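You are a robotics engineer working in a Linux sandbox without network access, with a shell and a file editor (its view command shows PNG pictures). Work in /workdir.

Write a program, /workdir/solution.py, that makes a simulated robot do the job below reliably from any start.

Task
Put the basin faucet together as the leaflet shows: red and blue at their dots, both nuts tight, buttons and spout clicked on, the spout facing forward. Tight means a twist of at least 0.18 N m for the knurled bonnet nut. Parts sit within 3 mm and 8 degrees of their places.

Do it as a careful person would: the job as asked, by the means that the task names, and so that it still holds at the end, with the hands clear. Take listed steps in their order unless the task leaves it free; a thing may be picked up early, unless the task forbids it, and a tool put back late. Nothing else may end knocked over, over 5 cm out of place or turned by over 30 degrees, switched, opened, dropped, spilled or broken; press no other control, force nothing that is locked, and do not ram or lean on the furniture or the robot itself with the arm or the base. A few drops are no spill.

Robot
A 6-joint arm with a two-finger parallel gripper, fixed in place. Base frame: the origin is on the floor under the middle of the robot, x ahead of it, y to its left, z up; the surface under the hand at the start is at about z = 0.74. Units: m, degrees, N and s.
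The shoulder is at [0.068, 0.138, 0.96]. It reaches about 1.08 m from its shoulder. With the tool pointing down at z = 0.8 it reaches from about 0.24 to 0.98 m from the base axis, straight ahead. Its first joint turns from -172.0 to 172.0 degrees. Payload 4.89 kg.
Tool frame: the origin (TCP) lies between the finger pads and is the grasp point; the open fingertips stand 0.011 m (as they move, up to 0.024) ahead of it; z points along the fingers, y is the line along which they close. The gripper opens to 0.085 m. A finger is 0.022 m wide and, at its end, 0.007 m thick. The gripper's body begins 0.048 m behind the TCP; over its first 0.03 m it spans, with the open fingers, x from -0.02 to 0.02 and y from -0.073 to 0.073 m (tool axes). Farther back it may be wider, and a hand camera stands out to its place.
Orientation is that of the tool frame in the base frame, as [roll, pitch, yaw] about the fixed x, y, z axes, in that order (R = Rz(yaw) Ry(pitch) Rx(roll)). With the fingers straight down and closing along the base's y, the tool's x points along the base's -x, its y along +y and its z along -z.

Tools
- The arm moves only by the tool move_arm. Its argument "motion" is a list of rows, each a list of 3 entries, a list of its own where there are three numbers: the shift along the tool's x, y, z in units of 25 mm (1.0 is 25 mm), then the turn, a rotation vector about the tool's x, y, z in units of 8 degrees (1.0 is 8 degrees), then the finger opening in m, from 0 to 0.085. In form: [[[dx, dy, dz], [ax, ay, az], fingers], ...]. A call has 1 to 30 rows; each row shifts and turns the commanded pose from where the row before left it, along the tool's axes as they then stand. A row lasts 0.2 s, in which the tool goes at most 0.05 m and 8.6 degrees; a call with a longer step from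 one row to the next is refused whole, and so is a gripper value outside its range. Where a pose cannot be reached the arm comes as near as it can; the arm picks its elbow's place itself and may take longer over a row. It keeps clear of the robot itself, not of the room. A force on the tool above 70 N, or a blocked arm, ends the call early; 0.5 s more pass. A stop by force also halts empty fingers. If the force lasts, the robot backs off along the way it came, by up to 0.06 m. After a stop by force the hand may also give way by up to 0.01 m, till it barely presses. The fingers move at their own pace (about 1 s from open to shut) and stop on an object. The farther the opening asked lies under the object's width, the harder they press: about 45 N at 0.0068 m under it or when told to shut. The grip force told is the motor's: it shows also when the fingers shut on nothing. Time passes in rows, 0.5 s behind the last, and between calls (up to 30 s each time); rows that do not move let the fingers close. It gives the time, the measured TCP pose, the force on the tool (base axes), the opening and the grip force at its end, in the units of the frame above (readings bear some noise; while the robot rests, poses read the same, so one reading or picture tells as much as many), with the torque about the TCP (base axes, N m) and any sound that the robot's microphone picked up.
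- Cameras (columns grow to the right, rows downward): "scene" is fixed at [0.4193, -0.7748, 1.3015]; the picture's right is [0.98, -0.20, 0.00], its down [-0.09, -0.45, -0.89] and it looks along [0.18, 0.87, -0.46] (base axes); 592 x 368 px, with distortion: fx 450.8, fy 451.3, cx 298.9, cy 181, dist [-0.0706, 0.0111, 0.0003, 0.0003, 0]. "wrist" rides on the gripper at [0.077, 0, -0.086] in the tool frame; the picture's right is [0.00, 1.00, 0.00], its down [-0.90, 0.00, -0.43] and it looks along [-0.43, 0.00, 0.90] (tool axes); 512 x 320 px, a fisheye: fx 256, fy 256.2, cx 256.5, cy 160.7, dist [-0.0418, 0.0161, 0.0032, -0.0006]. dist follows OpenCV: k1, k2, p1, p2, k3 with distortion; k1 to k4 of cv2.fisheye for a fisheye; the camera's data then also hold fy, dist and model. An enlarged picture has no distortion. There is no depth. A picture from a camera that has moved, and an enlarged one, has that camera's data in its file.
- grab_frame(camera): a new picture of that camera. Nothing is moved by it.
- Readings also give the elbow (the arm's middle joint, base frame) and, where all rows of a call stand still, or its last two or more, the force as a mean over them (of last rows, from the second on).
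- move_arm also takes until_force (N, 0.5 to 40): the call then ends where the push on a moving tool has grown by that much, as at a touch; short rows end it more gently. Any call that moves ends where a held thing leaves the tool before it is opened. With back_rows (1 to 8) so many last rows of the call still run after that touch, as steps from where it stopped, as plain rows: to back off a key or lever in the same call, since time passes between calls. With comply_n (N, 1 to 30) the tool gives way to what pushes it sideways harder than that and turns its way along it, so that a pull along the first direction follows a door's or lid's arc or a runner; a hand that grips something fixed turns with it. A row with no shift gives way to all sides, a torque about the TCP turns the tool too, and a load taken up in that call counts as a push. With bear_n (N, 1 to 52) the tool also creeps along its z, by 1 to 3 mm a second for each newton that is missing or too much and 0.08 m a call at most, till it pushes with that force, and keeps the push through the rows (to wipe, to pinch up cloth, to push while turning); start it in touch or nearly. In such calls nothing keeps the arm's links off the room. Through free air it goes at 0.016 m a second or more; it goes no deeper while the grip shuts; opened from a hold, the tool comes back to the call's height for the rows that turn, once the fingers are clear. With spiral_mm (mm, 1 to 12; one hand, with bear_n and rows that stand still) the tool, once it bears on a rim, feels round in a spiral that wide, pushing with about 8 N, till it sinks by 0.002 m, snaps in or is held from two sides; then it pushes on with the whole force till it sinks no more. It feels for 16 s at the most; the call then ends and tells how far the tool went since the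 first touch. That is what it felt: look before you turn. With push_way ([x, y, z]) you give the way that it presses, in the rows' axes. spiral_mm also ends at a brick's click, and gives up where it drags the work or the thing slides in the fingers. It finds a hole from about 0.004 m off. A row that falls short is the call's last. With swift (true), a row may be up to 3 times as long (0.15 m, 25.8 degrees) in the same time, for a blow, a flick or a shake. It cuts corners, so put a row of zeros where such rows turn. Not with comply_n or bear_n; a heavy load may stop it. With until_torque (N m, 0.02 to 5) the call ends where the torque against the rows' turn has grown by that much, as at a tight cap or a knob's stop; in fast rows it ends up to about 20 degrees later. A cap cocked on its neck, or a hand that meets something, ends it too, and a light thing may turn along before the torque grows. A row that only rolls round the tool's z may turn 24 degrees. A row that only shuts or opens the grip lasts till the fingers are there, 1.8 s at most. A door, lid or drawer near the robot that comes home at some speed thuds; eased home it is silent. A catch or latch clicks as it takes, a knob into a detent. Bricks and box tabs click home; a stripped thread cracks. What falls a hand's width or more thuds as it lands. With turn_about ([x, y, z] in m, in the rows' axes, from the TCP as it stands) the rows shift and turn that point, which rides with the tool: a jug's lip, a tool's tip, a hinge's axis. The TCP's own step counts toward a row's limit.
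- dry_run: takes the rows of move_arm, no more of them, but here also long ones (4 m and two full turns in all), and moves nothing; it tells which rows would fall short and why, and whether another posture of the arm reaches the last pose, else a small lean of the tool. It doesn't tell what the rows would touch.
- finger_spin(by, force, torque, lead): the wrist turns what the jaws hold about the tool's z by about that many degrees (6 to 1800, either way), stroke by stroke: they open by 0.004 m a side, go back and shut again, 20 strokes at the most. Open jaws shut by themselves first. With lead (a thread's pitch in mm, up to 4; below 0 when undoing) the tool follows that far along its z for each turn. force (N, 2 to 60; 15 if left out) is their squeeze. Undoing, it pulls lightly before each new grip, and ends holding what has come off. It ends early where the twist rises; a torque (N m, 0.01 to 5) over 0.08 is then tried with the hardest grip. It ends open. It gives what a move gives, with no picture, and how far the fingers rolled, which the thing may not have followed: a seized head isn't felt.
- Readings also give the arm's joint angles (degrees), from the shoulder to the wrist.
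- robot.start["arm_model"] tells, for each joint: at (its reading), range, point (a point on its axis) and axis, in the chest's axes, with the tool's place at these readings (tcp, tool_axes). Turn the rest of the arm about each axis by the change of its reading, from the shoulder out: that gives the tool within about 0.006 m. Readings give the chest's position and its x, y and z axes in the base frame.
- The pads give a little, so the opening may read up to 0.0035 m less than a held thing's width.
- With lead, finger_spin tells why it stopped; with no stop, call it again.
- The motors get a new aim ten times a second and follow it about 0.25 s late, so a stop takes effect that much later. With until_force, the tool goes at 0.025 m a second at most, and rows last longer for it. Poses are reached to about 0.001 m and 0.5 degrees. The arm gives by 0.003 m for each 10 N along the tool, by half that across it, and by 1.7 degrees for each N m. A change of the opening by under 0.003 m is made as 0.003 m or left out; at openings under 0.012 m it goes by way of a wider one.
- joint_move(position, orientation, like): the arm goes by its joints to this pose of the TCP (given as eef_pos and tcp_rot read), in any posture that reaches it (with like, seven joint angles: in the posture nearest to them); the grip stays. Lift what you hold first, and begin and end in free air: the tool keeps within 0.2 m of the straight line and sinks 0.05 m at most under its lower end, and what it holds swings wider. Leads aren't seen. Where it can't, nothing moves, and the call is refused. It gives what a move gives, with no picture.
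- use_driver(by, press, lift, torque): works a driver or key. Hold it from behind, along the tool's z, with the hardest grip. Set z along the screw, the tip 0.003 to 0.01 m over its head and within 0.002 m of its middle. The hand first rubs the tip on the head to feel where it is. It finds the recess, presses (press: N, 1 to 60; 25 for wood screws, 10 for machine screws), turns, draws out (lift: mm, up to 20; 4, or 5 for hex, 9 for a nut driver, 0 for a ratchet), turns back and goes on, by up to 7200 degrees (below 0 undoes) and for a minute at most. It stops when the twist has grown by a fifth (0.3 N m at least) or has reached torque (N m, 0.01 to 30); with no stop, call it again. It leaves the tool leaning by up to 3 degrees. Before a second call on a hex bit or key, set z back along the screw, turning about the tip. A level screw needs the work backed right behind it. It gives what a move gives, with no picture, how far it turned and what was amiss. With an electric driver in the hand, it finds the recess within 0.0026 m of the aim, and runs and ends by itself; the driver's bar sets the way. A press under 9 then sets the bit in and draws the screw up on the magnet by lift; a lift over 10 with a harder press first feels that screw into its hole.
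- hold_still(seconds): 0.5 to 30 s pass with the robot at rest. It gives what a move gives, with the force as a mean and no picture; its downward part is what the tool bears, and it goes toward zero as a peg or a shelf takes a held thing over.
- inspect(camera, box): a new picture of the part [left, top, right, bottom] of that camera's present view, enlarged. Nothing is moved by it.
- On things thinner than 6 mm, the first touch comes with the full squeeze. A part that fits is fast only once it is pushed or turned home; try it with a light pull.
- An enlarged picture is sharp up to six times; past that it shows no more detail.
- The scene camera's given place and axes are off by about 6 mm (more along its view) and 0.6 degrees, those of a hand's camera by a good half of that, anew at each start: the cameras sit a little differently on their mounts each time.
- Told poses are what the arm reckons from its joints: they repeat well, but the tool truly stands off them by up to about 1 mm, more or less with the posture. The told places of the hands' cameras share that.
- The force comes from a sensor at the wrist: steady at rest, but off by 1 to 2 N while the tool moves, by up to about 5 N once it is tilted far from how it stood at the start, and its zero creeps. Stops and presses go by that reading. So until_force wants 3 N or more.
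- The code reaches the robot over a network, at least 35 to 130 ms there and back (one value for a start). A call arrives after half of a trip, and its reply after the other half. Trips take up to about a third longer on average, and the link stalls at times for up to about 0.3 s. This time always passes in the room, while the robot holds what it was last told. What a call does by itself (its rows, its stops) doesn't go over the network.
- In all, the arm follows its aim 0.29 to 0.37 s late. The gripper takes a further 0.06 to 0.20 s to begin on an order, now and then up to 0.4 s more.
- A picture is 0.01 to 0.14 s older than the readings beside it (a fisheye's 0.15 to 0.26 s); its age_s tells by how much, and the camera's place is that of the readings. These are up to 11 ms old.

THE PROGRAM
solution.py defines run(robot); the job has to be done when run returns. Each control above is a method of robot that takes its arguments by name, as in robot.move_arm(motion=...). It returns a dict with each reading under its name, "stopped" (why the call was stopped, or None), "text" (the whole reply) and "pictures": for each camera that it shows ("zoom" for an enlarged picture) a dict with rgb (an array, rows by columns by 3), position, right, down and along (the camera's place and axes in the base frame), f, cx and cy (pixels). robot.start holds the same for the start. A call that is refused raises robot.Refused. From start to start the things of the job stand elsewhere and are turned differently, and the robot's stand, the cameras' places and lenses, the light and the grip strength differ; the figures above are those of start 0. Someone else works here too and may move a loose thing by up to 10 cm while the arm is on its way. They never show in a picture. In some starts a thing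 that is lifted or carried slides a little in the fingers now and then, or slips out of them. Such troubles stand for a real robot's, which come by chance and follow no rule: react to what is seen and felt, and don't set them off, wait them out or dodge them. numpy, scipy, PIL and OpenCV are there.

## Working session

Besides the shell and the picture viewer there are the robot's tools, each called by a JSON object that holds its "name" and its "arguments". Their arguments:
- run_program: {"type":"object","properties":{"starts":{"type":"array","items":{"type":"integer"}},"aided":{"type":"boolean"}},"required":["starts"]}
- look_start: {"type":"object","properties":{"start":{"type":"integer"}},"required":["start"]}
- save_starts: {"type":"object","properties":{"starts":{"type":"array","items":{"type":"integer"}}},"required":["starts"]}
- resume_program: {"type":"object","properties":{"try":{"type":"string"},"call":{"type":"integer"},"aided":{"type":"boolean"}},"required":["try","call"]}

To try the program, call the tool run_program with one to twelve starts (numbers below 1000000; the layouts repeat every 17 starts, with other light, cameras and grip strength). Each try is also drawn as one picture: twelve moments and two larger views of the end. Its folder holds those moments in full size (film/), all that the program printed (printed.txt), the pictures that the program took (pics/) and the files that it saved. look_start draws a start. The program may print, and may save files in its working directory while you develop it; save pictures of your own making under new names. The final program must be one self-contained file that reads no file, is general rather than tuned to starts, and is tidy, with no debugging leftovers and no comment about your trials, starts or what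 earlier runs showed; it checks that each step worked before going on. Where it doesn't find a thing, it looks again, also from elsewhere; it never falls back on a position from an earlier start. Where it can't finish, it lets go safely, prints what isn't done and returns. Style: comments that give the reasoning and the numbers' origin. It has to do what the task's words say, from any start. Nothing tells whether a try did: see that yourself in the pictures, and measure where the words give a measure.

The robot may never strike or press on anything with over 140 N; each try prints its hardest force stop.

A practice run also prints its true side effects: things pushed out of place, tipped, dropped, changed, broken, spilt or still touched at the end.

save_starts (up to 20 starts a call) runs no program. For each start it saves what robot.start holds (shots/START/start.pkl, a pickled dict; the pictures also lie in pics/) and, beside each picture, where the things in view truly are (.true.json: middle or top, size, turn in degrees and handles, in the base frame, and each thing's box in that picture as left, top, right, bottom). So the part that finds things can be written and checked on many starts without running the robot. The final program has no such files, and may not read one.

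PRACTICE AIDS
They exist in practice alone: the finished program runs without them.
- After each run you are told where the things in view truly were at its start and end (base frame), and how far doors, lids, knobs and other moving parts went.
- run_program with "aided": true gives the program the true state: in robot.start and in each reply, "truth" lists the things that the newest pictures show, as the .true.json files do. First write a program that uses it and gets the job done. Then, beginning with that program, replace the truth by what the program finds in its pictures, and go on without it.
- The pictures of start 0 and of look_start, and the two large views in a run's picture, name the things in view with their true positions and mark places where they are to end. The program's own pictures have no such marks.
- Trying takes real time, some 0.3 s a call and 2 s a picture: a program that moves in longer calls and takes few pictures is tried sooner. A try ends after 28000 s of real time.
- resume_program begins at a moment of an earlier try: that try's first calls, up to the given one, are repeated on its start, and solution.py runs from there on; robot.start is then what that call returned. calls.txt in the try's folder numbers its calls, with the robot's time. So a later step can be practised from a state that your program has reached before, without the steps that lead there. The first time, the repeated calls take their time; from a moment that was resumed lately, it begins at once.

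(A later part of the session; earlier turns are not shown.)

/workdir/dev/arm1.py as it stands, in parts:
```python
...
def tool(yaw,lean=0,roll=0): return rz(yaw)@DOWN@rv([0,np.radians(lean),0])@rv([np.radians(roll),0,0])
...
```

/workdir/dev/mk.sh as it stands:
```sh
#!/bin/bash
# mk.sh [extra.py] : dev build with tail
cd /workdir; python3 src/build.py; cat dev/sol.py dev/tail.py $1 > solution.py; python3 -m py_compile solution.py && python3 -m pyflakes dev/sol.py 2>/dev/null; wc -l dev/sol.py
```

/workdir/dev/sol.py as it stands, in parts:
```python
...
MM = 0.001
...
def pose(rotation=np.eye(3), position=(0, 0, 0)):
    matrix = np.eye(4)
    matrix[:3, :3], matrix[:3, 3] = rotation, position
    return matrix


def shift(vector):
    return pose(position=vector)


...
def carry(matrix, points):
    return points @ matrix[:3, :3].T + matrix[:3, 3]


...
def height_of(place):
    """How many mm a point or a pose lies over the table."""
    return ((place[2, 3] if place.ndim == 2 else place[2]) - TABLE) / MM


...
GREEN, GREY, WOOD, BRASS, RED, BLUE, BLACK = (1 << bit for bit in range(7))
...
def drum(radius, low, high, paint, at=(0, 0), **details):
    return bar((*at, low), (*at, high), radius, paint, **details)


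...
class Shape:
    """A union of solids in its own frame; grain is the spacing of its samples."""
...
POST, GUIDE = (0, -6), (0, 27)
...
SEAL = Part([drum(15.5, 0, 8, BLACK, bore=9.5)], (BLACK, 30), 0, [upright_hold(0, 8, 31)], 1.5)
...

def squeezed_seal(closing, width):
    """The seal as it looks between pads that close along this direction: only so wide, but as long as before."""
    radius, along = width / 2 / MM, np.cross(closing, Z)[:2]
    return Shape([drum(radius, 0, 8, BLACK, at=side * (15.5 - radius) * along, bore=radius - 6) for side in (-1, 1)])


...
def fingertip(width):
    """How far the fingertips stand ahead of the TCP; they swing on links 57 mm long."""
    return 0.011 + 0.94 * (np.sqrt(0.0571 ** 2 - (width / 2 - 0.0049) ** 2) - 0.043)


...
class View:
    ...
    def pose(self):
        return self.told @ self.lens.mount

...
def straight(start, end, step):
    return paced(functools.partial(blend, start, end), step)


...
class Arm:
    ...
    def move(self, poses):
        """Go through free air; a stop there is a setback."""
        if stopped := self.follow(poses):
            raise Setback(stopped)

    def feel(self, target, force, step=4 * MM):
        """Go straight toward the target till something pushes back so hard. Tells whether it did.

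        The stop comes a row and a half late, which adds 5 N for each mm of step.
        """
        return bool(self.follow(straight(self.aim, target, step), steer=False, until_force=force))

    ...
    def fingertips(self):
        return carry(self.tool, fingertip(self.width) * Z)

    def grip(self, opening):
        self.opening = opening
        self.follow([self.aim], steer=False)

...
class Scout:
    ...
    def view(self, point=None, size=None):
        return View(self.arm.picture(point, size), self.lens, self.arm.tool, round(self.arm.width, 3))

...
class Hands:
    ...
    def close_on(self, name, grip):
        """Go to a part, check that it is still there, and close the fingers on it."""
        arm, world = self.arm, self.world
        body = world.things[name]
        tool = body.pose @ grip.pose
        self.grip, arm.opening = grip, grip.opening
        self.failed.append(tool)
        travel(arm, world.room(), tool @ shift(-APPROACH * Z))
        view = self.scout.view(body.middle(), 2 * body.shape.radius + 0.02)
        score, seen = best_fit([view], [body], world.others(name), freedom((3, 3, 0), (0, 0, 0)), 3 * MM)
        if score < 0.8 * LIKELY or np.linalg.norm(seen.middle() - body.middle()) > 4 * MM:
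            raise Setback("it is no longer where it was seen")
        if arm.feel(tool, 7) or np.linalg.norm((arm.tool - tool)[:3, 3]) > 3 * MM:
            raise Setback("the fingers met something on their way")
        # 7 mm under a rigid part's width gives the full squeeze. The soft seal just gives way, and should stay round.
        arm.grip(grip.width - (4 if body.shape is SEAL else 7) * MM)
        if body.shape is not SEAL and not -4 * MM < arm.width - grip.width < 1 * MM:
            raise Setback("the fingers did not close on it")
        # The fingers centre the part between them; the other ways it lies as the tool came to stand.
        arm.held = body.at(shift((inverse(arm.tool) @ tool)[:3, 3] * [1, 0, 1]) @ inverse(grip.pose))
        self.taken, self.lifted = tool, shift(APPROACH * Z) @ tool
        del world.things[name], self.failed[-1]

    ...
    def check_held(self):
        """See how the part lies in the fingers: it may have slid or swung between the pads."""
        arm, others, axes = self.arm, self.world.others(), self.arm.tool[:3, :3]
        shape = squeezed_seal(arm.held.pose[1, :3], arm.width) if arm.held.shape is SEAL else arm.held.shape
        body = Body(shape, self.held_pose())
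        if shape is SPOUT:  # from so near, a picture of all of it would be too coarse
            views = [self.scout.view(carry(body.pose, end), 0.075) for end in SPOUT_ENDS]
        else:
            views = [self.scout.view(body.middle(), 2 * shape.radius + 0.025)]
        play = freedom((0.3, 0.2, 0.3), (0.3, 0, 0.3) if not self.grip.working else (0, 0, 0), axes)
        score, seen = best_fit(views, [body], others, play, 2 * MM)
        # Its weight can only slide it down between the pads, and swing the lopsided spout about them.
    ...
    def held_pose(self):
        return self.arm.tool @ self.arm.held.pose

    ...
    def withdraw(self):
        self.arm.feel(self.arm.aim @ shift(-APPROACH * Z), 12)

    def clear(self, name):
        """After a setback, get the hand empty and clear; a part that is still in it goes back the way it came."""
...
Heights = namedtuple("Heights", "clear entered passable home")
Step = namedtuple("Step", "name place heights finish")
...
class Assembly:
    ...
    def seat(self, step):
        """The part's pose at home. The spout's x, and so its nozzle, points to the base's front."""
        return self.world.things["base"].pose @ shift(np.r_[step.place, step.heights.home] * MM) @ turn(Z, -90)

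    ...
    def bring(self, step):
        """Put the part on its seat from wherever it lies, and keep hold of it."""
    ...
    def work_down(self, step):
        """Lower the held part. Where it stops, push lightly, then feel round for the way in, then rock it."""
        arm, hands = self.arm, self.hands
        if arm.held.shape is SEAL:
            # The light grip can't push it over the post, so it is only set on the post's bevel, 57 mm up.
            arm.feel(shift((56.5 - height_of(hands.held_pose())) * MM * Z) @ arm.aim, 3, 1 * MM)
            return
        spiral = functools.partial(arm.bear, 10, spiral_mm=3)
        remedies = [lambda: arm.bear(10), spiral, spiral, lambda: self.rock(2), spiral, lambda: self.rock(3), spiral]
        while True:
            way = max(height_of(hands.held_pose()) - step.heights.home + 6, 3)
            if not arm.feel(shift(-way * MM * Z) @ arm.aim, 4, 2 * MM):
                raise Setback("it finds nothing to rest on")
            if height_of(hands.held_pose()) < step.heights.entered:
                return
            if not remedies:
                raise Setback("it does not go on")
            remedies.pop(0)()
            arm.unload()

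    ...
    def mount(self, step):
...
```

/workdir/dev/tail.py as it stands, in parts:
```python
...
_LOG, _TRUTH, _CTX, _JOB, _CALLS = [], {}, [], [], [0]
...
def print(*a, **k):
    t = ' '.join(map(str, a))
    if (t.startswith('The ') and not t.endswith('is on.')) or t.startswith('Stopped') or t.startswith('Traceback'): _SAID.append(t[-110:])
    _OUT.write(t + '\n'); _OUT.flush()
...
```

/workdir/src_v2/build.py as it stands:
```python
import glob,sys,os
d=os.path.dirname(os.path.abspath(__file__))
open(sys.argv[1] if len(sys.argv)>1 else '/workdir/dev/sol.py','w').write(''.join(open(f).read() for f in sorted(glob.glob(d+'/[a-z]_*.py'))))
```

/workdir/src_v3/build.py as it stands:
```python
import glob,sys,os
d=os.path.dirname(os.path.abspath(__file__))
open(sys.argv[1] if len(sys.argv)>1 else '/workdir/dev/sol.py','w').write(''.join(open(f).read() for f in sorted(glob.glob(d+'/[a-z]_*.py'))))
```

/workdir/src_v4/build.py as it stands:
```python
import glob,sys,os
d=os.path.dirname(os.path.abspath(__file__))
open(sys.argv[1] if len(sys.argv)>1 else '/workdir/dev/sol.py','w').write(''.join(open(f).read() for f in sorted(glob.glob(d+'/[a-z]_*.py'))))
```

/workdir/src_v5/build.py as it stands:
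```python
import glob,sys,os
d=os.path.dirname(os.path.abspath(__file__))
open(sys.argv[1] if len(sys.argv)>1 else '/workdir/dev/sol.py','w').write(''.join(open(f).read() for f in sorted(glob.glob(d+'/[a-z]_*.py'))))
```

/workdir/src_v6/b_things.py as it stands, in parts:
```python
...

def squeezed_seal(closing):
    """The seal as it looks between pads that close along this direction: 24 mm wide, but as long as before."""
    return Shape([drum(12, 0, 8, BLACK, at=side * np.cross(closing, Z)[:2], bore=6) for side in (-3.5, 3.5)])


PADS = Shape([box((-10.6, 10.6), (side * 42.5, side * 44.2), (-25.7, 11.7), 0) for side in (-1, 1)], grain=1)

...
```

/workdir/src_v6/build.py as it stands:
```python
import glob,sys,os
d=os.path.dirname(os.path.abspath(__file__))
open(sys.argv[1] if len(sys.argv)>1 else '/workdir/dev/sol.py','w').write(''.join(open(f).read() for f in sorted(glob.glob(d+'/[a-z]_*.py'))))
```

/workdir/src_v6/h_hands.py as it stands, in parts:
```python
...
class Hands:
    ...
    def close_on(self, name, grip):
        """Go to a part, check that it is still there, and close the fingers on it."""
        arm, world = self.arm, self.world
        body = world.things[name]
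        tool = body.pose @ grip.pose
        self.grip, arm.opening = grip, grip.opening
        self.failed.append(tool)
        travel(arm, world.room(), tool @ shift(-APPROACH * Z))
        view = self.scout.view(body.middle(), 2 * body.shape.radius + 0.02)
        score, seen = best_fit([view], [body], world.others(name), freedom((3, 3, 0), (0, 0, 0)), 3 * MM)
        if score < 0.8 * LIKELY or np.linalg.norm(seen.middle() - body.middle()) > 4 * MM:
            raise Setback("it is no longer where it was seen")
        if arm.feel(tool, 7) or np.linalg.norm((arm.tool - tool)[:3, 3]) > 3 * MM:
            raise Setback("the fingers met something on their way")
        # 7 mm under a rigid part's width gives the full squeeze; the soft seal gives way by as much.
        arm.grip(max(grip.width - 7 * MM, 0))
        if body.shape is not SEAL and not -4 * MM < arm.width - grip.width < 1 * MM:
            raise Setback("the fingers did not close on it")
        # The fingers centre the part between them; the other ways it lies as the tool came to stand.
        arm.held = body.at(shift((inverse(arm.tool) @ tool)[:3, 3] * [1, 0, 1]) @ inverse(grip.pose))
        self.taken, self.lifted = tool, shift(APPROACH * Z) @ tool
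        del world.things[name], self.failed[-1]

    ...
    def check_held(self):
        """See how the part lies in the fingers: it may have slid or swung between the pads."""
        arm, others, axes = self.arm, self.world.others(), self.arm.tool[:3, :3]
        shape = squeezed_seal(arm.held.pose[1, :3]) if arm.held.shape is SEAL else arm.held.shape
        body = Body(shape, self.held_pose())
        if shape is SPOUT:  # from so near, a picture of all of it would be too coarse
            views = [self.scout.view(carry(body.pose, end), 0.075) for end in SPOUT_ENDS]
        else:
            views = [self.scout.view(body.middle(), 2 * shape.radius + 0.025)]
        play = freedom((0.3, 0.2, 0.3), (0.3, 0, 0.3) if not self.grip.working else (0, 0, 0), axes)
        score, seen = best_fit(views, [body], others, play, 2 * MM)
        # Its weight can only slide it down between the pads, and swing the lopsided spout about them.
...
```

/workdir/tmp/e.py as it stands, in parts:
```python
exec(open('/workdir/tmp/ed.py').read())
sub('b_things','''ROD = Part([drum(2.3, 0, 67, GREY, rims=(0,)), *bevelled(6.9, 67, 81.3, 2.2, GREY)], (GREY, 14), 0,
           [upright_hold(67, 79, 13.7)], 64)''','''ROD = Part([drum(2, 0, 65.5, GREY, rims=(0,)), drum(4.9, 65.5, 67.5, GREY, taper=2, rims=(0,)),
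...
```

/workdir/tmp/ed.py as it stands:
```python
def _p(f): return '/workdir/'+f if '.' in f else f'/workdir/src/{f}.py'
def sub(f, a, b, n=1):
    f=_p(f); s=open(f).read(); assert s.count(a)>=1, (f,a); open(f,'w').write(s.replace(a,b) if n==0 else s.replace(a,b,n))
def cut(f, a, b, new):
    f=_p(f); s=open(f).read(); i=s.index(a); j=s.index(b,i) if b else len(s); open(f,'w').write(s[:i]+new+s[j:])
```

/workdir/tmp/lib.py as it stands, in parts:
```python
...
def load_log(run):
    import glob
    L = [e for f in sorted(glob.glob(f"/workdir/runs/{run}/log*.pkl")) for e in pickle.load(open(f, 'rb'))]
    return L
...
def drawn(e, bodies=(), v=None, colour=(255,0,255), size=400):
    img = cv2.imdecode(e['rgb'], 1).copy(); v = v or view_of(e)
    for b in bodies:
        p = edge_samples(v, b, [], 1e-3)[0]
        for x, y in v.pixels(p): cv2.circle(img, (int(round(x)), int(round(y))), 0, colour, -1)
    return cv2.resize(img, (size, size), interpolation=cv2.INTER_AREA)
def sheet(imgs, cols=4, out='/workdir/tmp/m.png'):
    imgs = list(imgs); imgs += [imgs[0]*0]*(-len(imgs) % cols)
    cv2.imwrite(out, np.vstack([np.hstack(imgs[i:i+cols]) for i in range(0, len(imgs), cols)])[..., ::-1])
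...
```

{"name": "run_program", "arguments": {"starts": [291,298,302,303,304,305], "aided": true}}

```text
start 291: the program ran to its end; ended at 613 s after 277 calls; force stops 0; side effects: none; picture: runs/058_start291/film.png
truly, at the start (base frame, m): red valve cartridge middle [0.746, 0.441, 0.77], turned 50.0 degrees; chrome valve cover middle [0.095, 0.629, 0.76], turned -65.0 degrees; cross handle middle [0.193, 0.44, 0.748], turned -142.0 degrees; blue valve cartridge middle [0.347, 0.767, 0.77], turned 100.0 degrees; chrome valve cover middle [0.604, 0.535, 0.76], turned -89.0 degrees; cross handle middle [0.705, 0.237, 0.748], turned -93.0 degrees; black spout seal middle [0.609, 0.274, 0.744], turned 139.0 degrees; drain lift rod middle [0.262, 0.671, 0.793], turned -25.0 degrees; knurled bonnet nut middle [0.071, 0.443, 0.748], turned 78.0 degrees; red index button middle [0.248, 0.546, 0.746], turned 127.0 degrees; knurled bonnet nut middle [0.678, 0.489, 0.748], turned -30.0 degrees; blue index button middle [0.534, 0.526, 0.746], turned -132.0 degrees; faucet spout middle [0.366, 0.614, 0.76], turned -26.0 degrees; spout rest middle [0.338, 0.635, 0.768], turned -25.0 degrees
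truly, at the end (base frame, m): red valve cartridge middle [0.746, 0.441, 0.77], turned 50.0 degrees; chrome valve cover middle [0.095, 0.629, 0.76], turned -65.0 degrees; cross handle middle [0.193, 0.44, 0.748], turned -142.0 degrees; blue valve cartridge middle [0.347, 0.767, 0.77], turned 100.0 degrees; chrome valve cover middle [0.604, 0.535, 0.76], turned -89.0 degrees; cross handle middle [0.705, 0.237, 0.748], turned -93.0 degrees; black spout seal middle [0.449, 0.449, 0.779], turned 151.0 degrees; drain lift rod middle [0.262, 0.671, 0.793], turned -25.0 degrees; knurled bonnet nut middle [0.071, 0.443, 0.748], turned 78.0 degrees; red index button middle [0.248, 0.546, 0.746], turned 127.0 degrees; knurled bonnet nut middle [0.678, 0.489, 0.748], turned -30.0 degrees; blue index button middle [0.534, 0.526, 0.746], turned -132.0 degrees; faucet spout middle [0.366, 0.614, 0.76], turned -26.0 degrees; spout rest middle [0.338, 0.635, 0.768], turned -25.0 degrees; leaflet middle [0.76, 0.69, 0.873], turned -19.0 degrees
it can't be made out in the fingers | it can't be made out in the fingers | [-0.3 -0.8] w28.3 h58.0 w31.2 ok | it slipped out of the fingers | [-0.   0.6] w27.6 h58.6 w30.7 ok | [-0.1  1. ] w28.1 h58.2 w31.2 ok

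END mounted 1 t 613.0 calls 277 pics 62 cpu 187

start 298: the program ran to its end; ended at 623 s after 280 calls; force stops 0; side effects: none; picture: runs/058_start298/film.png
truly, at the start (base frame, m): red valve cartridge middle [0.284, 0.563, 0.77], turned -164.0 degrees; chrome valve cover middle [-0.06, 0.652, 0.76], turned -138.0 degrees; cross handle middle [-0.037, 0.897, 0.748], turned 157.0 degrees; blue valve cartridge middle [0.08, 0.625, 0.77], turned 141.0 degrees; chrome valve cover middle [0.638, 0.775, 0.76], turned 37.0 degrees; cross handle middle [0.528, 0.574, 0.748], turned 142.0 degrees; black spout seal middle [0.059, 0.735, 0.744], turned -149.0 degrees; drain lift rod middle [0.05, 0.803, 0.793], turned 7.0 degrees; knurled bonnet nut middle [-0.045, 0.543, 0.748], turned 24.0 degrees; knurled bonnet nut middle [0.594, 0.672, 0.748], turned -96.0 degrees; blue index button middle [0.536, 0.794, 0.746], turned 100.0 degrees; faucet spout middle [0.232, 0.804, 0.759], turned -20.0 degrees
truly, at the end (base frame, m): red valve cartridge middle [0.284, 0.563, 0.77], turned -164.0 degrees; chrome valve cover middle [-0.06, 0.652, 0.76], turned -138.0 degrees; cross handle middle [-0.037, 0.897, 0.748], turned 157.0 degrees; blue valve cartridge middle [0.08, 0.625, 0.77], turned 141.0 degrees; chrome valve cover middle [0.638, 0.775, 0.76], turned 37.0 degrees; cross handle middle [0.528, 0.574, 0.748], turned 142.0 degrees; black spout seal middle [0.267, 0.673, 0.779], turned 107.0 degrees; drain lift rod middle [0.05, 0.803, 0.793], turned 7.0 degrees; knurled bonnet nut middle [-0.045, 0.543, 0.748], turned 24.0 degrees; red index button middle [0.119, 0.723, 0.746], turned 32.0 degrees; knurled bonnet nut middle [0.594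, 0.672, 0.748], turned -96.0 degrees; blue index button middle [0.536, 0.794, 0.746], turned 100.0 degrees; faucet spout middle [0.232, 0.804, 0.759], turned -20.0 degrees; spout rest middle [0.134, 0.813, 0.768], turned 7.0 degrees; leaflet middle [0.412, 1.031, 0.873], turned 4.0 degrees
it can't be made out in the fingers | it can't be made out in the fingers | [0.5 0.8] w27.6 h56.2 w30.4 FELL [-31.35 -80.67 -57.5 ]
The seal: the fingers are slipping off it.
END mounted 1 t 623.0 calls 280 pics 73 cpu 208

start 302: the program ran to its end; ended at 974 s after 418 calls; force stops 0; side effects: none; picture: runs/058_start302/film.png
truly, at the start (base frame, m): red valve cartridge middle [0.557, 0.372, 0.77], turned 71.0 degrees; chrome valve cover middle [-0.058, 0.61, 0.76], turned 91.0 degrees; cross handle middle [0.064, 0.765, 0.748], turned -97.0 degrees; blue valve cartridge middle [0.358, 0.405, 0.77], turned 134.0 degrees; chrome valve cover middle [0.835, 0.58, 0.76], turned 167.0 degrees; cross handle middle [0.702, 0.246, 0.748], turned 64.0 degrees; black spout seal middle [0.789, 0.475, 0.744], turned -74.0 degrees; drain lift rod middle [0.243, 0.66, 0.793], turned -4.0 degrees; knurled bonnet nut middle [0.224, 0.361, 0.748], turned -160.0 degrees; red index button middle [0.274, 0.75, 0.746], turned 11.0 degrees; knurled bonnet nut middle [0.72, 0.384, 0.748], turned 125.0 degrees; blue index button middle [0.587, 0.643, 0.746], turned 132.0 degrees; faucet spout middle [0.341, 0.678, 0.776], turned 158.0 degrees; spout rest middle [0.327, 0.654, 0.768], turned -4.0 degrees
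truly, at the end (base frame, m): red valve cartridge middle [0.557, 0.372, 0.77], turned 71.0 degrees; chrome valve cover middle [-0.058, 0.61, 0.76], turned 91.0 degrees; cross handle middle [0.064, 0.765, 0.748], turned -97.0 degrees; blue valve cartridge middle [0.358, 0.405, 0.77], turned 134.0 degrees; chrome valve cover middle [0.835, 0.58, 0.76], turned 167.0 degrees; cross handle middle [0.702, 0.246, 0.748], turned 64.0 degrees; black spout seal middle [0.486, 0.255, 0.744], turned -75.0 degrees; drain lift rod middle [0.243, 0.66, 0.793], turned -4.0 degrees; knurled bonnet nut middle [0.224, 0.361, 0.748], turned -160.0 degrees; red index button middle [0.274, 0.75, 0.746], turned 11.0 degrees; knurled bonnet nut middle [0.72, 0.384, 0.748], turned 125.0 degrees; blue index button middle [0.587, 0.643, 0.746], turned 132.0 degrees; faucet spout middle [0.341, 0.678, 0.776], turned 158.0 degrees; spout rest middle [0.327, 0.654, 0.768], turned -4.0 degrees
it can't be made out in the fingers | it can't be made out in the fingers | it can't be made out in the fingers | it can't be made out in the fingers | it can't be made out in the fingers | it can't be made out in the fingers
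The seal: it can't be made out in the fingers.; The seal: it can't be made out in the fingers.; The seal: it can't be made out in the fingers.; The seal: it can't be made out in the fingers.; The seal: it can't be made out in the fingers.; The seal: it can't be made out in the fingers.; The seal: it can't be made out in the fingers.; The seal: it can't be made out in the fingers.; nt
    raise Setback(f"the {step.name} could not be put on")
<run_path>.Setback: the seal could not be put on

END mounted 0 t 974.0 calls 418 pics 95 cpu 266

start 303: the program ran to its end; ended at 673 s after 318 calls; force stops 0; side effects: none; picture: runs/058_start303/film.png
truly, at the start (base frame, m): red valve cartridge middle [0.603, 0.422, 0.77], turned -66.0 degrees; chrome valve cover middle [0.566, 0.187, 0.76], turned 59.0 degrees; cross handle middle [0.59, 0.589, 0.748], turned -37.0 degrees; blue valve cartridge middle [0.58, 0.672, 0.77], turned 154.0 degrees; chrome valve cover middle [0.863, -0.025, 0.76], turned 166.0 degrees; cross handle middle [1.054, 0.109, 0.748], turned 79.0 degrees; black spout seal middle [0.823, 0.054, 0.744], turned -26.0 degrees; drain lift rod middle [0.612, 0.514, 0.793], turned -43.0 degrees; knurled bonnet nut middle [0.429, 0.396, 0.748], turned 77.0 degrees; red index button middle [0.393, 0.527, 0.746], turned -29.0 degrees; knurled bonnet nut middle [0.857, 0.286, 0.748], turned -154.0 degrees; blue index button middle [0.817, 0.205, 0.746], turned 114.0 degrees; faucet spout middle [0.72, 0.4, 0.757], turned -96.0 degrees
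truly, at the end (base frame, m): red valve cartridge middle [0.603, 0.422, 0.77], turned -66.0 degrees; chrome valve cover middle [0.566, 0.187, 0.76], turned 59.0 degrees; cross handle middle [0.59, 0.589, 0.748], turned -37.0 degrees; blue valve cartridge middle [0.58, 0.672, 0.77], turned 154.0 degrees; chrome valve cover middle [0.863, -0.025, 0.76], turned 166.0 degrees; cross handle middle [1.054, 0.109, 0.748], turned 79.0 degrees; black spout seal middle [0.64, 0.316, 0.779], turned -44.0 degrees; drain lift rod middle [0.612, 0.514, 0.793], turned -43.0 degrees; knurled bonnet nut middle [0.429, 0.396, 0.748], turned 77.0 degrees; red index button middle [0.393, 0.527, 0.746], turned -29.0 degrees; knurled bonnet nut middle [0.857, 0.286, 0.748], turned -154.0 degrees; blue index button middle [0.817, 0.205, 0.746], turned 114.0 degrees; faucet spout middle [0.72, 0.4, 0.757], turned -96.0 degrees; spout rest middle [0.673, 0.456, 0.768], turned -43.0 degrees; leaflet middle [1.021, 0.468, 0.873], turned -42.0 degrees
[-0.5  0.5] w27.9 h58.7 w30.8 ok | it can't be made out in the fingers | [0.3 0.8] w27.9 h58.8 w30.8 ok | [ 0.3 -0.9] w27.9 h58.6 w31.2 ok | [-0.3  0.9] w27.9 h58.5 w30.8 ok | it slipped out of the fingers

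END mounted 1 t 673.0 calls 318 pics 75 cpu 207

start 304: the program ran to its end; ended at 983 s after 440 calls; force stops 0; side effects: none; picture: runs/058_start304/film.png
truly, at the start (base frame, m): red valve cartridge middle [0.938, 0.239, 0.77], turned -41.0 degrees; chrome valve cover middle [0.397, 0.398, 0.76], turned 50.0 degrees; cross handle middle [0.408, 0.585, 0.748], turned 15.0 degrees; blue valve cartridge middle [0.307, 0.604, 0.77], turned 16.0 degrees; chrome valve cover middle [0.883, 0.316, 0.76], turned 110.0 degrees; cross handle middle [0.692, 0.089, 0.748], turned -167.0 degrees; black spout seal middle [0.5, 0.563, 0.744], turned -119.0 degrees; drain lift rod middle [0.603, 0.511, 0.793], turned -36.0 degrees; knurled bonnet nut middle [0.378, 0.276, 0.748], turned -81.0 degrees; red index button middle [0.488, 0.435, 0.746], turned -101.0 degrees; knurled bonnet nut middle [0.872, 0.075, 0.748], turned 150.0 degrees; blue index button middle [0.87, 0.252, 0.746], turned 47.0 degrees; faucet spout middle [0.696, 0.569, 0.758], turned 16.0 degrees
truly, at the end (base frame, m): red valve cartridge middle [0.938, 0.239, 0.77], turned -41.0 degrees; chrome valve cover middle [0.397, 0.398, 0.76], turned 50.0 degrees; cross handle middle [0.408, 0.585, 0.748], turned 15.0 degrees; blue valve cartridge middle [0.307, 0.604, 0.77], turned 16.0 degrees; chrome valve cover middle [0.883, 0.316, 0.76], turned 110.0 degrees; cross handle middle [0.692, 0.089, 0.748], turned -167.0 degrees; black spout seal middle [0.66, 0.261, 0.779], turned -155.0 degrees; drain lift rod middle [0.603, 0.511, 0.793], turned -36.0 degrees; knurled bonnet nut middle [0.378, 0.276, 0.748], turned -81.0 degrees; red index button middle [0.488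, 0.435, 0.746], turned -101.0 degrees; knurled bonnet nut middle [0.872, 0.075, 0.748], turned 150.0 degrees; blue index button middle [0.87, 0.252, 0.746], turned 47.0 degrees; faucet spout middle [0.696, 0.569, 0.758], turned 16.0 degrees; spout rest middle [0.671, 0.461, 0.768], turned -36.0 degrees
it can't be made out in the fingers | it can't be made out in the fingers | it can't be made out in the fingers | it can't be made out in the fingers | it can't be made out in the fingers | it can't be made out in the fingers
The seal: it can't be made out in the fingers.; The seal: it did not stay on its seat.
END mounted 1 t 983.0 calls 440 pics 113 cpu 256

start 305: the program ran to its end; ended at 402 s after 194 calls; force stops 0; side effects: none; picture: runs/058_start305/film.png
truly, at the start (base frame, m): red valve cartridge middle [0.858, 0.47, 0.77], turned 137.0 degrees; chrome valve cover middle [0.343, 0.4, 0.76], turned -154.0 degrees; cross handle middle [0.186, 0.595, 0.748], turned 6.0 degrees; blue valve cartridge middle [0.559, 0.681, 0.77], turned -113.0 degrees; chrome valve cover middle [0.861, 0.185, 0.76], turned 57.0 degrees; cross handle middle [0.836, 0.405, 0.748], turned -131.0 degrees; black spout seal middle [0.74, 0.487, 0.744], turned 60.0 degrees; drain lift rod middle [0.507, 0.613, 0.793], turned -34.0 degrees; knurled bonnet nut middle [0.303, 0.561, 0.748], turned 10.0 degrees; red index button middle [0.511, 0.528, 0.746], turned -137.0 degrees; knurled bonnet nut middle [0.809, 0.26, 0.748], turned 172.0 degrees; blue index button middle [0.915, 0.406, 0.746], turned -170.0 degrees; faucet spout middle [0.61, 0.515, 0.768], turned -117.0 degrees
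truly, at the end (base frame, m): red valve cartridge middle [0.858, 0.47, 0.77], turned 137.0 degrees; chrome valve cover middle [0.343, 0.4, 0.76], turned -154.0 degrees; cross handle middle [0.186, 0.595, 0.748], turned 6.0 degrees; blue valve cartridge middle [0.559, 0.681, 0.77], turned -113.0 degrees; chrome valve cover middle [0.861, 0.185, 0.76], turned 57.0 degrees; cross handle middle [0.836, 0.405, 0.748], turned -131.0 degrees; black spout seal middle [0.585, 0.372, 0.801], turned 23.0 degrees; drain lift rod middle [0.507, 0.613, 0.793], turned -34.0 degrees; knurled bonnet nut middle [0.303, 0.561, 0.748], turned 10.0 degrees; red index button middle [0.511, 0.528, 0.746], turned -137.0 degrees; knurled bonnet nut middle [0.809, 0.26, 0.748], turned 172.0 degrees; blue index button middle [0.915, 0.406, 0.746], turned -170.0 degrees; faucet spout middle [0.61, 0.515, 0.768], turned -117.0 degrees; spout rest middle [0.577, 0.566, 0.768], turned -34.0 degrees; leaflet middle [0.934, 0.576, 0.873], turned -33.0 degrees
.pose
                           ^^^^^^^^^^^^^^^^^^
AttributeError: 'NoneType' object has no attribute 'pose'

END mounted 0 t 401.3 calls 194 pics 49 cpu 177
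```

```bash
cd /workdir; for r in 291 302 304 298; do echo == $r; grep -E "feel:14.*held|fit check_held" runs/058_start$r/trace.txt | grep -v " 12[0-9]\.[0-9 ]*\] F" | head -9 | cut -c1-130; done; tail -22 runs/058_start305/trace.txt | cut -c1-170;  cat > tmp/t2.py <<'EOF'
exec(open('/workdir/tmp/lib.py').read())
ims=[]
for run in ('058_start291','058_start302'):
    L = [e for e in load_log(run) if e['ctx'] and e['ctx'][-1].startswith('check_held')]
    for e in L[:4]:
        ims.append(drawn(e, size=250))
sheet(ims)
EOF
python3 tmp/t2.py
```

```text
== 291
 189.3 #85 p27 feel:14 -> False held@[ 197.58 -137.58   49.2 ] F[-0.8 -0.1 -1. ] w0.0276 g0.1  
            fit check_held (0.114,<None [449.1  448.84  75.02] up1.00 yaw17>)
            fit check_held (0.122,<None [448.89 448.85  68.98] up1.00 yaw17>)
 240.8 #106 p31 feel:14 -> False held@[ 197.25 -136.98   49.6 ] F[-0.3  0.1 -0.5] w0.0264 g0.0  
            fit check_held (0.12,<None [448.   449.05  76.48] up1.00 yaw16>)
            fit check_held (0.122,<None [448.   449.07  75.87] up1.00 yaw16>)
 292.1 #127 p35 feel:14 -> False held@[ 197.5  -137.22   48.6 ] F[-0.8 -0.3 -0.5] w0.0252 g2.1  
            fit check_held (0.619,<None [447.64 448.56  76.44] up1.00 yaw16>)
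            fit check_held (0.702,<None [447.68 448.43  70.79] up1.00 yaw16>)
== 302
 180.3 #84 p27 feel:14 -> False held@[383.88  46.76  49.6 ] F[ 0.   0.2 -0.3] w0.0276 g1.4  
            fit check_held (0.097,<None [402.29 497.47  75.7 ] up1.00 yaw19>)
            fit check_held (0.114,<None [402.23 497.44  72.17] up1.00 yaw19>)
 284.0 #138 p42  feel:14 -> False held@[430.77  66.88  49.61] F[ 0.2 -0.2  0.3] w0.0276 g0.9  
            fit check_held (0.504,<None [491.18 256.97  29.2 ] up1.00 yaw-0>)
            fit check_held (0.644,<None [491.29 256.63  24.4 ] up1.00 yaw-0>)
 330.1 #157 p46 feel:14 -> False held@[ 134.27 -225.99   50.  ] F[-0.6 -0.3 -0.1] w0.0276 g0.1  
            fit check_held (0.0998,<None [402.15 496.6   75.05] up1.00 yaw-11>)
            fit check_held (0.111,<None [402.14 496.75  71.07] up1.00 yaw-11>)
== 304
 179.6 #85 p27 feel:14 -> False held@[-314.29  128.52   49.4 ] F[ 0.4  0.1 -1.2] w0.0272 g0.0  
            fit check_held (0.108,<None [661.22 260.34  75.84] up1.00 yaw-39>)
            fit check_held (0.117,<None [661.18 260.22  73.6 ] up1.00 yaw-39>)
 233.8 #106 p31 feel:14 -> False held@[-314.04  129.85   49.4 ] F[ 0.2  0.6 -0.9] w0.0272 g0.1  
            fit check_held (0.111,<None [659.52 261.95  76.22] up1.00 yaw-39>)
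            fit check_held (0.139,<None [659.48 261.88  66.8 ] up1.00 yaw-39>)
 286.2 #127 p35 feel:14 -> False held@[-313.91  130.26   49.3 ] F[ 0.1  0.5 -1.3] w0.0272 g0.1  
            fit check_held (0.118,<None [660.47 261.72  75.94] up1.00 yaw-39>)
            fit check_held (0.118,<None [660.42 261.64  75.83] up1.00 yaw-39>)
== 298
 183.1 #84 p27 feel:14 -> False held@[-198.9    81.62   49.2 ] F[ 0.1  0.7 -0.5] w0.0271 g0.1  
            fit check_held (0.206,<None [265.49 671.57  74.5 ] up1.00 yaw-23>)
            fit check_held (0.21,<None [265.54 671.55  71.49] up1.00 yaw-23>)
 304.5 #138 p42 feel:14 -> False held@[-249.3    80.99   49.5 ] F[ 0.2  0.2 -1.1] w0.0268 g0.9  
            fit check_held (0.116,<None [266.18 671.49  76.09] up1.00 yaw-23>)
            fit check_held (0.118,<None [266.03 671.48  73.1 ] up1.00 yaw-23>)
 377.7 #171 p50 feel:14 -> False held@[-255.36   79.71   49.4 ] F[-0.1 -0.4 -0.9] w0.0281 g0.9  
            fit check_held (0.577,<None [264.66 672.98  76.22] up1.00 yaw-23>)
            fit check_held (0.72,<None [264.53 673.22  69.94] up1.00 yaw-23>)
 364.8 #171 p45 check_held: ->  [-0.41 -0.35 24.72] axis[  0.   -0.  -57.3] <seal [586.33 372.48  76.48] up1.00 yaw-33 err[0.3 0.5 0.5]>
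 370.3 #173 p45 feel:3,0.001 -> True held@[-0.39 -6.3  58.08] F[ 0.7 -0.1 -0.4] w0.0283 g3.7  in row 16: the force on the tool changed b
 373.3 #175 p45 feel:3,0.001 -> False tip 58.5 F[-0.5 -0.3  0.6] w0.0312 g0.6  
 379.3 #181 p46  unload: ->  held@[-0.31 -6.1  57.18] F[ 0.1 -0.6 -0.5] w0.0281 g3.8  
            !! move_arm None stopped in row 4: the held thing left the tool; the commanded pose is now the measured one
 381.4 #183 p46  unload: ->  tip 70.1 F[-1.  -0.4 -0.6] w0.0276 g0.7  
 386.2 #185 p46  feel:12 -> False tip 122.4 F[-0.8 -0.4 -1.1] w0.0497 g0.0  
            fit inspect (0.681,<seal [585.52 372.3   61.44] up1.00 yaw-123 err[0.5 0.3 0.4]>)
            fit inspect (0.802,<seal [585.58 372.05  59.85] up0.96 yaw-122 err[ 0.6  0.  -1.2]>)
 401.3 #194 p49 inspect:seal -> True [ 0.53  0.12 21.5  12.79  8.85  0.42]
Traceback Traceback (most recent call last):
  File "solution.py", line 2185, in run
    if _HOOK: _HOOK(j)
              ~~~~~^^^
  File "solution.py", line 2204, in _HOOK
    s = f"{(off @ arm.tool[:3,:2]*1e3).round(1)} w{arm.width*1e3:.1f} h{height_of(hands.held_pose()):.1f}"
                                                                                  ~~~~~~~~~~~~~~~^^
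  File "solution.py", line 1672, in held_pose
    return self.arm.tool @ self.arm.held.pose
                           ^^^^^^^^^^^^^^^^^^
AttributeError: 'NoneType' object has no attribute 'pose'
```

View /workdir/tmp/m.png

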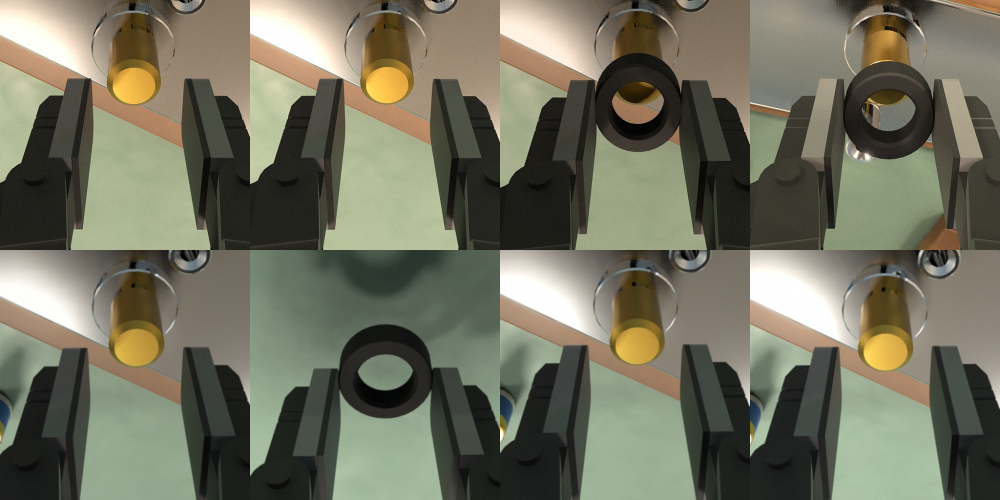

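```bash
cd /workdir; grep -E "check_held: ->" runs/058_start{291,303,302}/trace.txt | sed 's/.*<seal//' | head -12; cat > tmp/e1.py <<'EOF'
exec(open('/workdir/tmp/ed.py').read())
cut('b_things', 'def squeezed_seal', 'PADS = ', '''def squeezed_seal(closing):
    """The seal as it looks between pads that close along this direction: 24 mm wide, but as long as before."""
    return Shape([drum(12, 0, 8, BLACK, at=side * np.cross(closing, Z)[:2], bore=6) for side in (-3.5, 3.5)])


''')
sub('h_hands', 'squeezed_seal(arm.held.pose[1, :3], arm.width)', 'squeezed_seal(arm.held.pose[1, :3])')
sub('h_hands', '''        # 7 mm under a rigid part's width gives the full squeeze. The soft seal just gives way, and should stay round.
        arm.grip(grip.width - (4 if body.shape is SEAL else 7) * MM)
''', '''        # 7 mm under a rigid part's width gives the full squeeze; the soft seal gives way by as much.
        arm.grip(grip.width - 7 * MM)
''')
sub('i_job', '''            # The light grip can't push it over the post, so it is only set on the post's bevel, 57 mm up.
            arm.feel(shift((56.5 - height_of(hands.held_pose())) * MM * Z) @ arm.aim, 3, 1 * MM)
''', '''            # Its hole is squeezed too narrow for the post, so it is only set on the post's tip, 58 mm up.
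            arm.feel(shift((58 - height_of(hands.held_pose())) * MM * Z) @ arm.aim, 3, 1 * MM)
''')
EOF
python3 tmp/e1.py; cat > tmp/x.py <<'EOF'
def _HOOK(j):
    arm, hands = j.arm, j.hands
    rng = np.random.default_rng(int(abs(j.arm.robot.start['pictures']['scene']['position'][0])*1e6))
    step = Step("seal", POST, Heights(72, 62, 36.5, 34.5), j.push_over)
    hov = j.hands.hover; off = np.zeros(3); out = []
    j.hands.hover = lambda goal, height: hov(shift(off * (height > 0.03)) @ goal, height)
    p = carry(j.seat(step), 0.027 * Z)
    def on():
        j.scout.view(p, 0.07)
        return np.linalg.norm([t for n, L in _TRUTH.items() if 'seal' in n for t in L][0]['centre'] - p) < 0.005
    for k in range(10):
        try:
            if k % 2 == 0: a = rng.uniform(0, 6.28); off[:] = rng.uniform(0.8, 1.6) * MM * np.array([np.cos(a), np.sin(a), 0])
            hands.clear('seal'); j.bring(step)
            if not arm.held: break
            s = f"{'CD'[k%2]}{(off @ arm.tool[:3,:2]*1e3).round(1)} h{height_of(hands.held_pose()):.0f}"
            seal, arm.held = arm.held, None
            ok = [on()]
            for g, f in [[(29, 3)], [(27.1, 2), (30.2, 2)]][k % 2]:
                arm.grip(g * MM); arm.feel(shift(-f * MM * Z) @ arm.aim, 3, 1 * MM); ok.append(on())
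            arm.grip(0.049); ok.append(on())
            out.append(s + (' ok' if ok[-1] else f" FELL {np.int32(ok)}"))
            if not ok[-1]: hands.withdraw(); j.world.last_seen['seal'] = p; continue
            arm.move(straight(arm.aim, shift((57.5 - height_of(carry(arm.tool, fingertip(0.027) * Z))) * MM * Z - off) @ arm.aim, 0.004))
            arm.grip(0.024); arm.held = seal
        except Setback as e: out.append(str(e)[:14]); j.world.last_seen['seal'] = arm.fingertips()
    builtins.print(' | '.join(out)); off[:] = 0
    j.mount(step)
EOF
dev/mk.sh tmp/x.py
```

```text
 [447.68 448.43  70.79] up1.00 yaw16 err[-0.3  0.4 -0.2]>
 [447.52 448.34  75.51] up1.00 yaw16 err[0.5 0.3 0.5]>
 [446.83 448.15  76.27] up1.00 yaw16 err[-0.2  0.1  0.3]>
 [448.2  447.5   75.34] up1.00 yaw16 err[ 0.2 -0.5  0.3]>
 [639.48 315.44  76.63] up1.00 yaw24 err[-0.5 -0.6  0.6]>
 [638.   316.11  75.66] up1.00 yaw-7 err[0.  0.1 0.7]>
 [639.89 316.03  75.75] up1.00 yaw-7 err[-0.1  0.  -0.3]>
 [636.77 316.86  75.31] up1.00 yaw-7 err[-0.2 -0.1  0.3]>
 [638.79 315.67  76.15] up1.00 yaw-7 err[-0.2 -0.3  0.1]>
 [491.29 256.63  24.4 ] up1.00 yaw-0 err[-0.7  0.6 -1.6]>
2076 dev/sol.py
```

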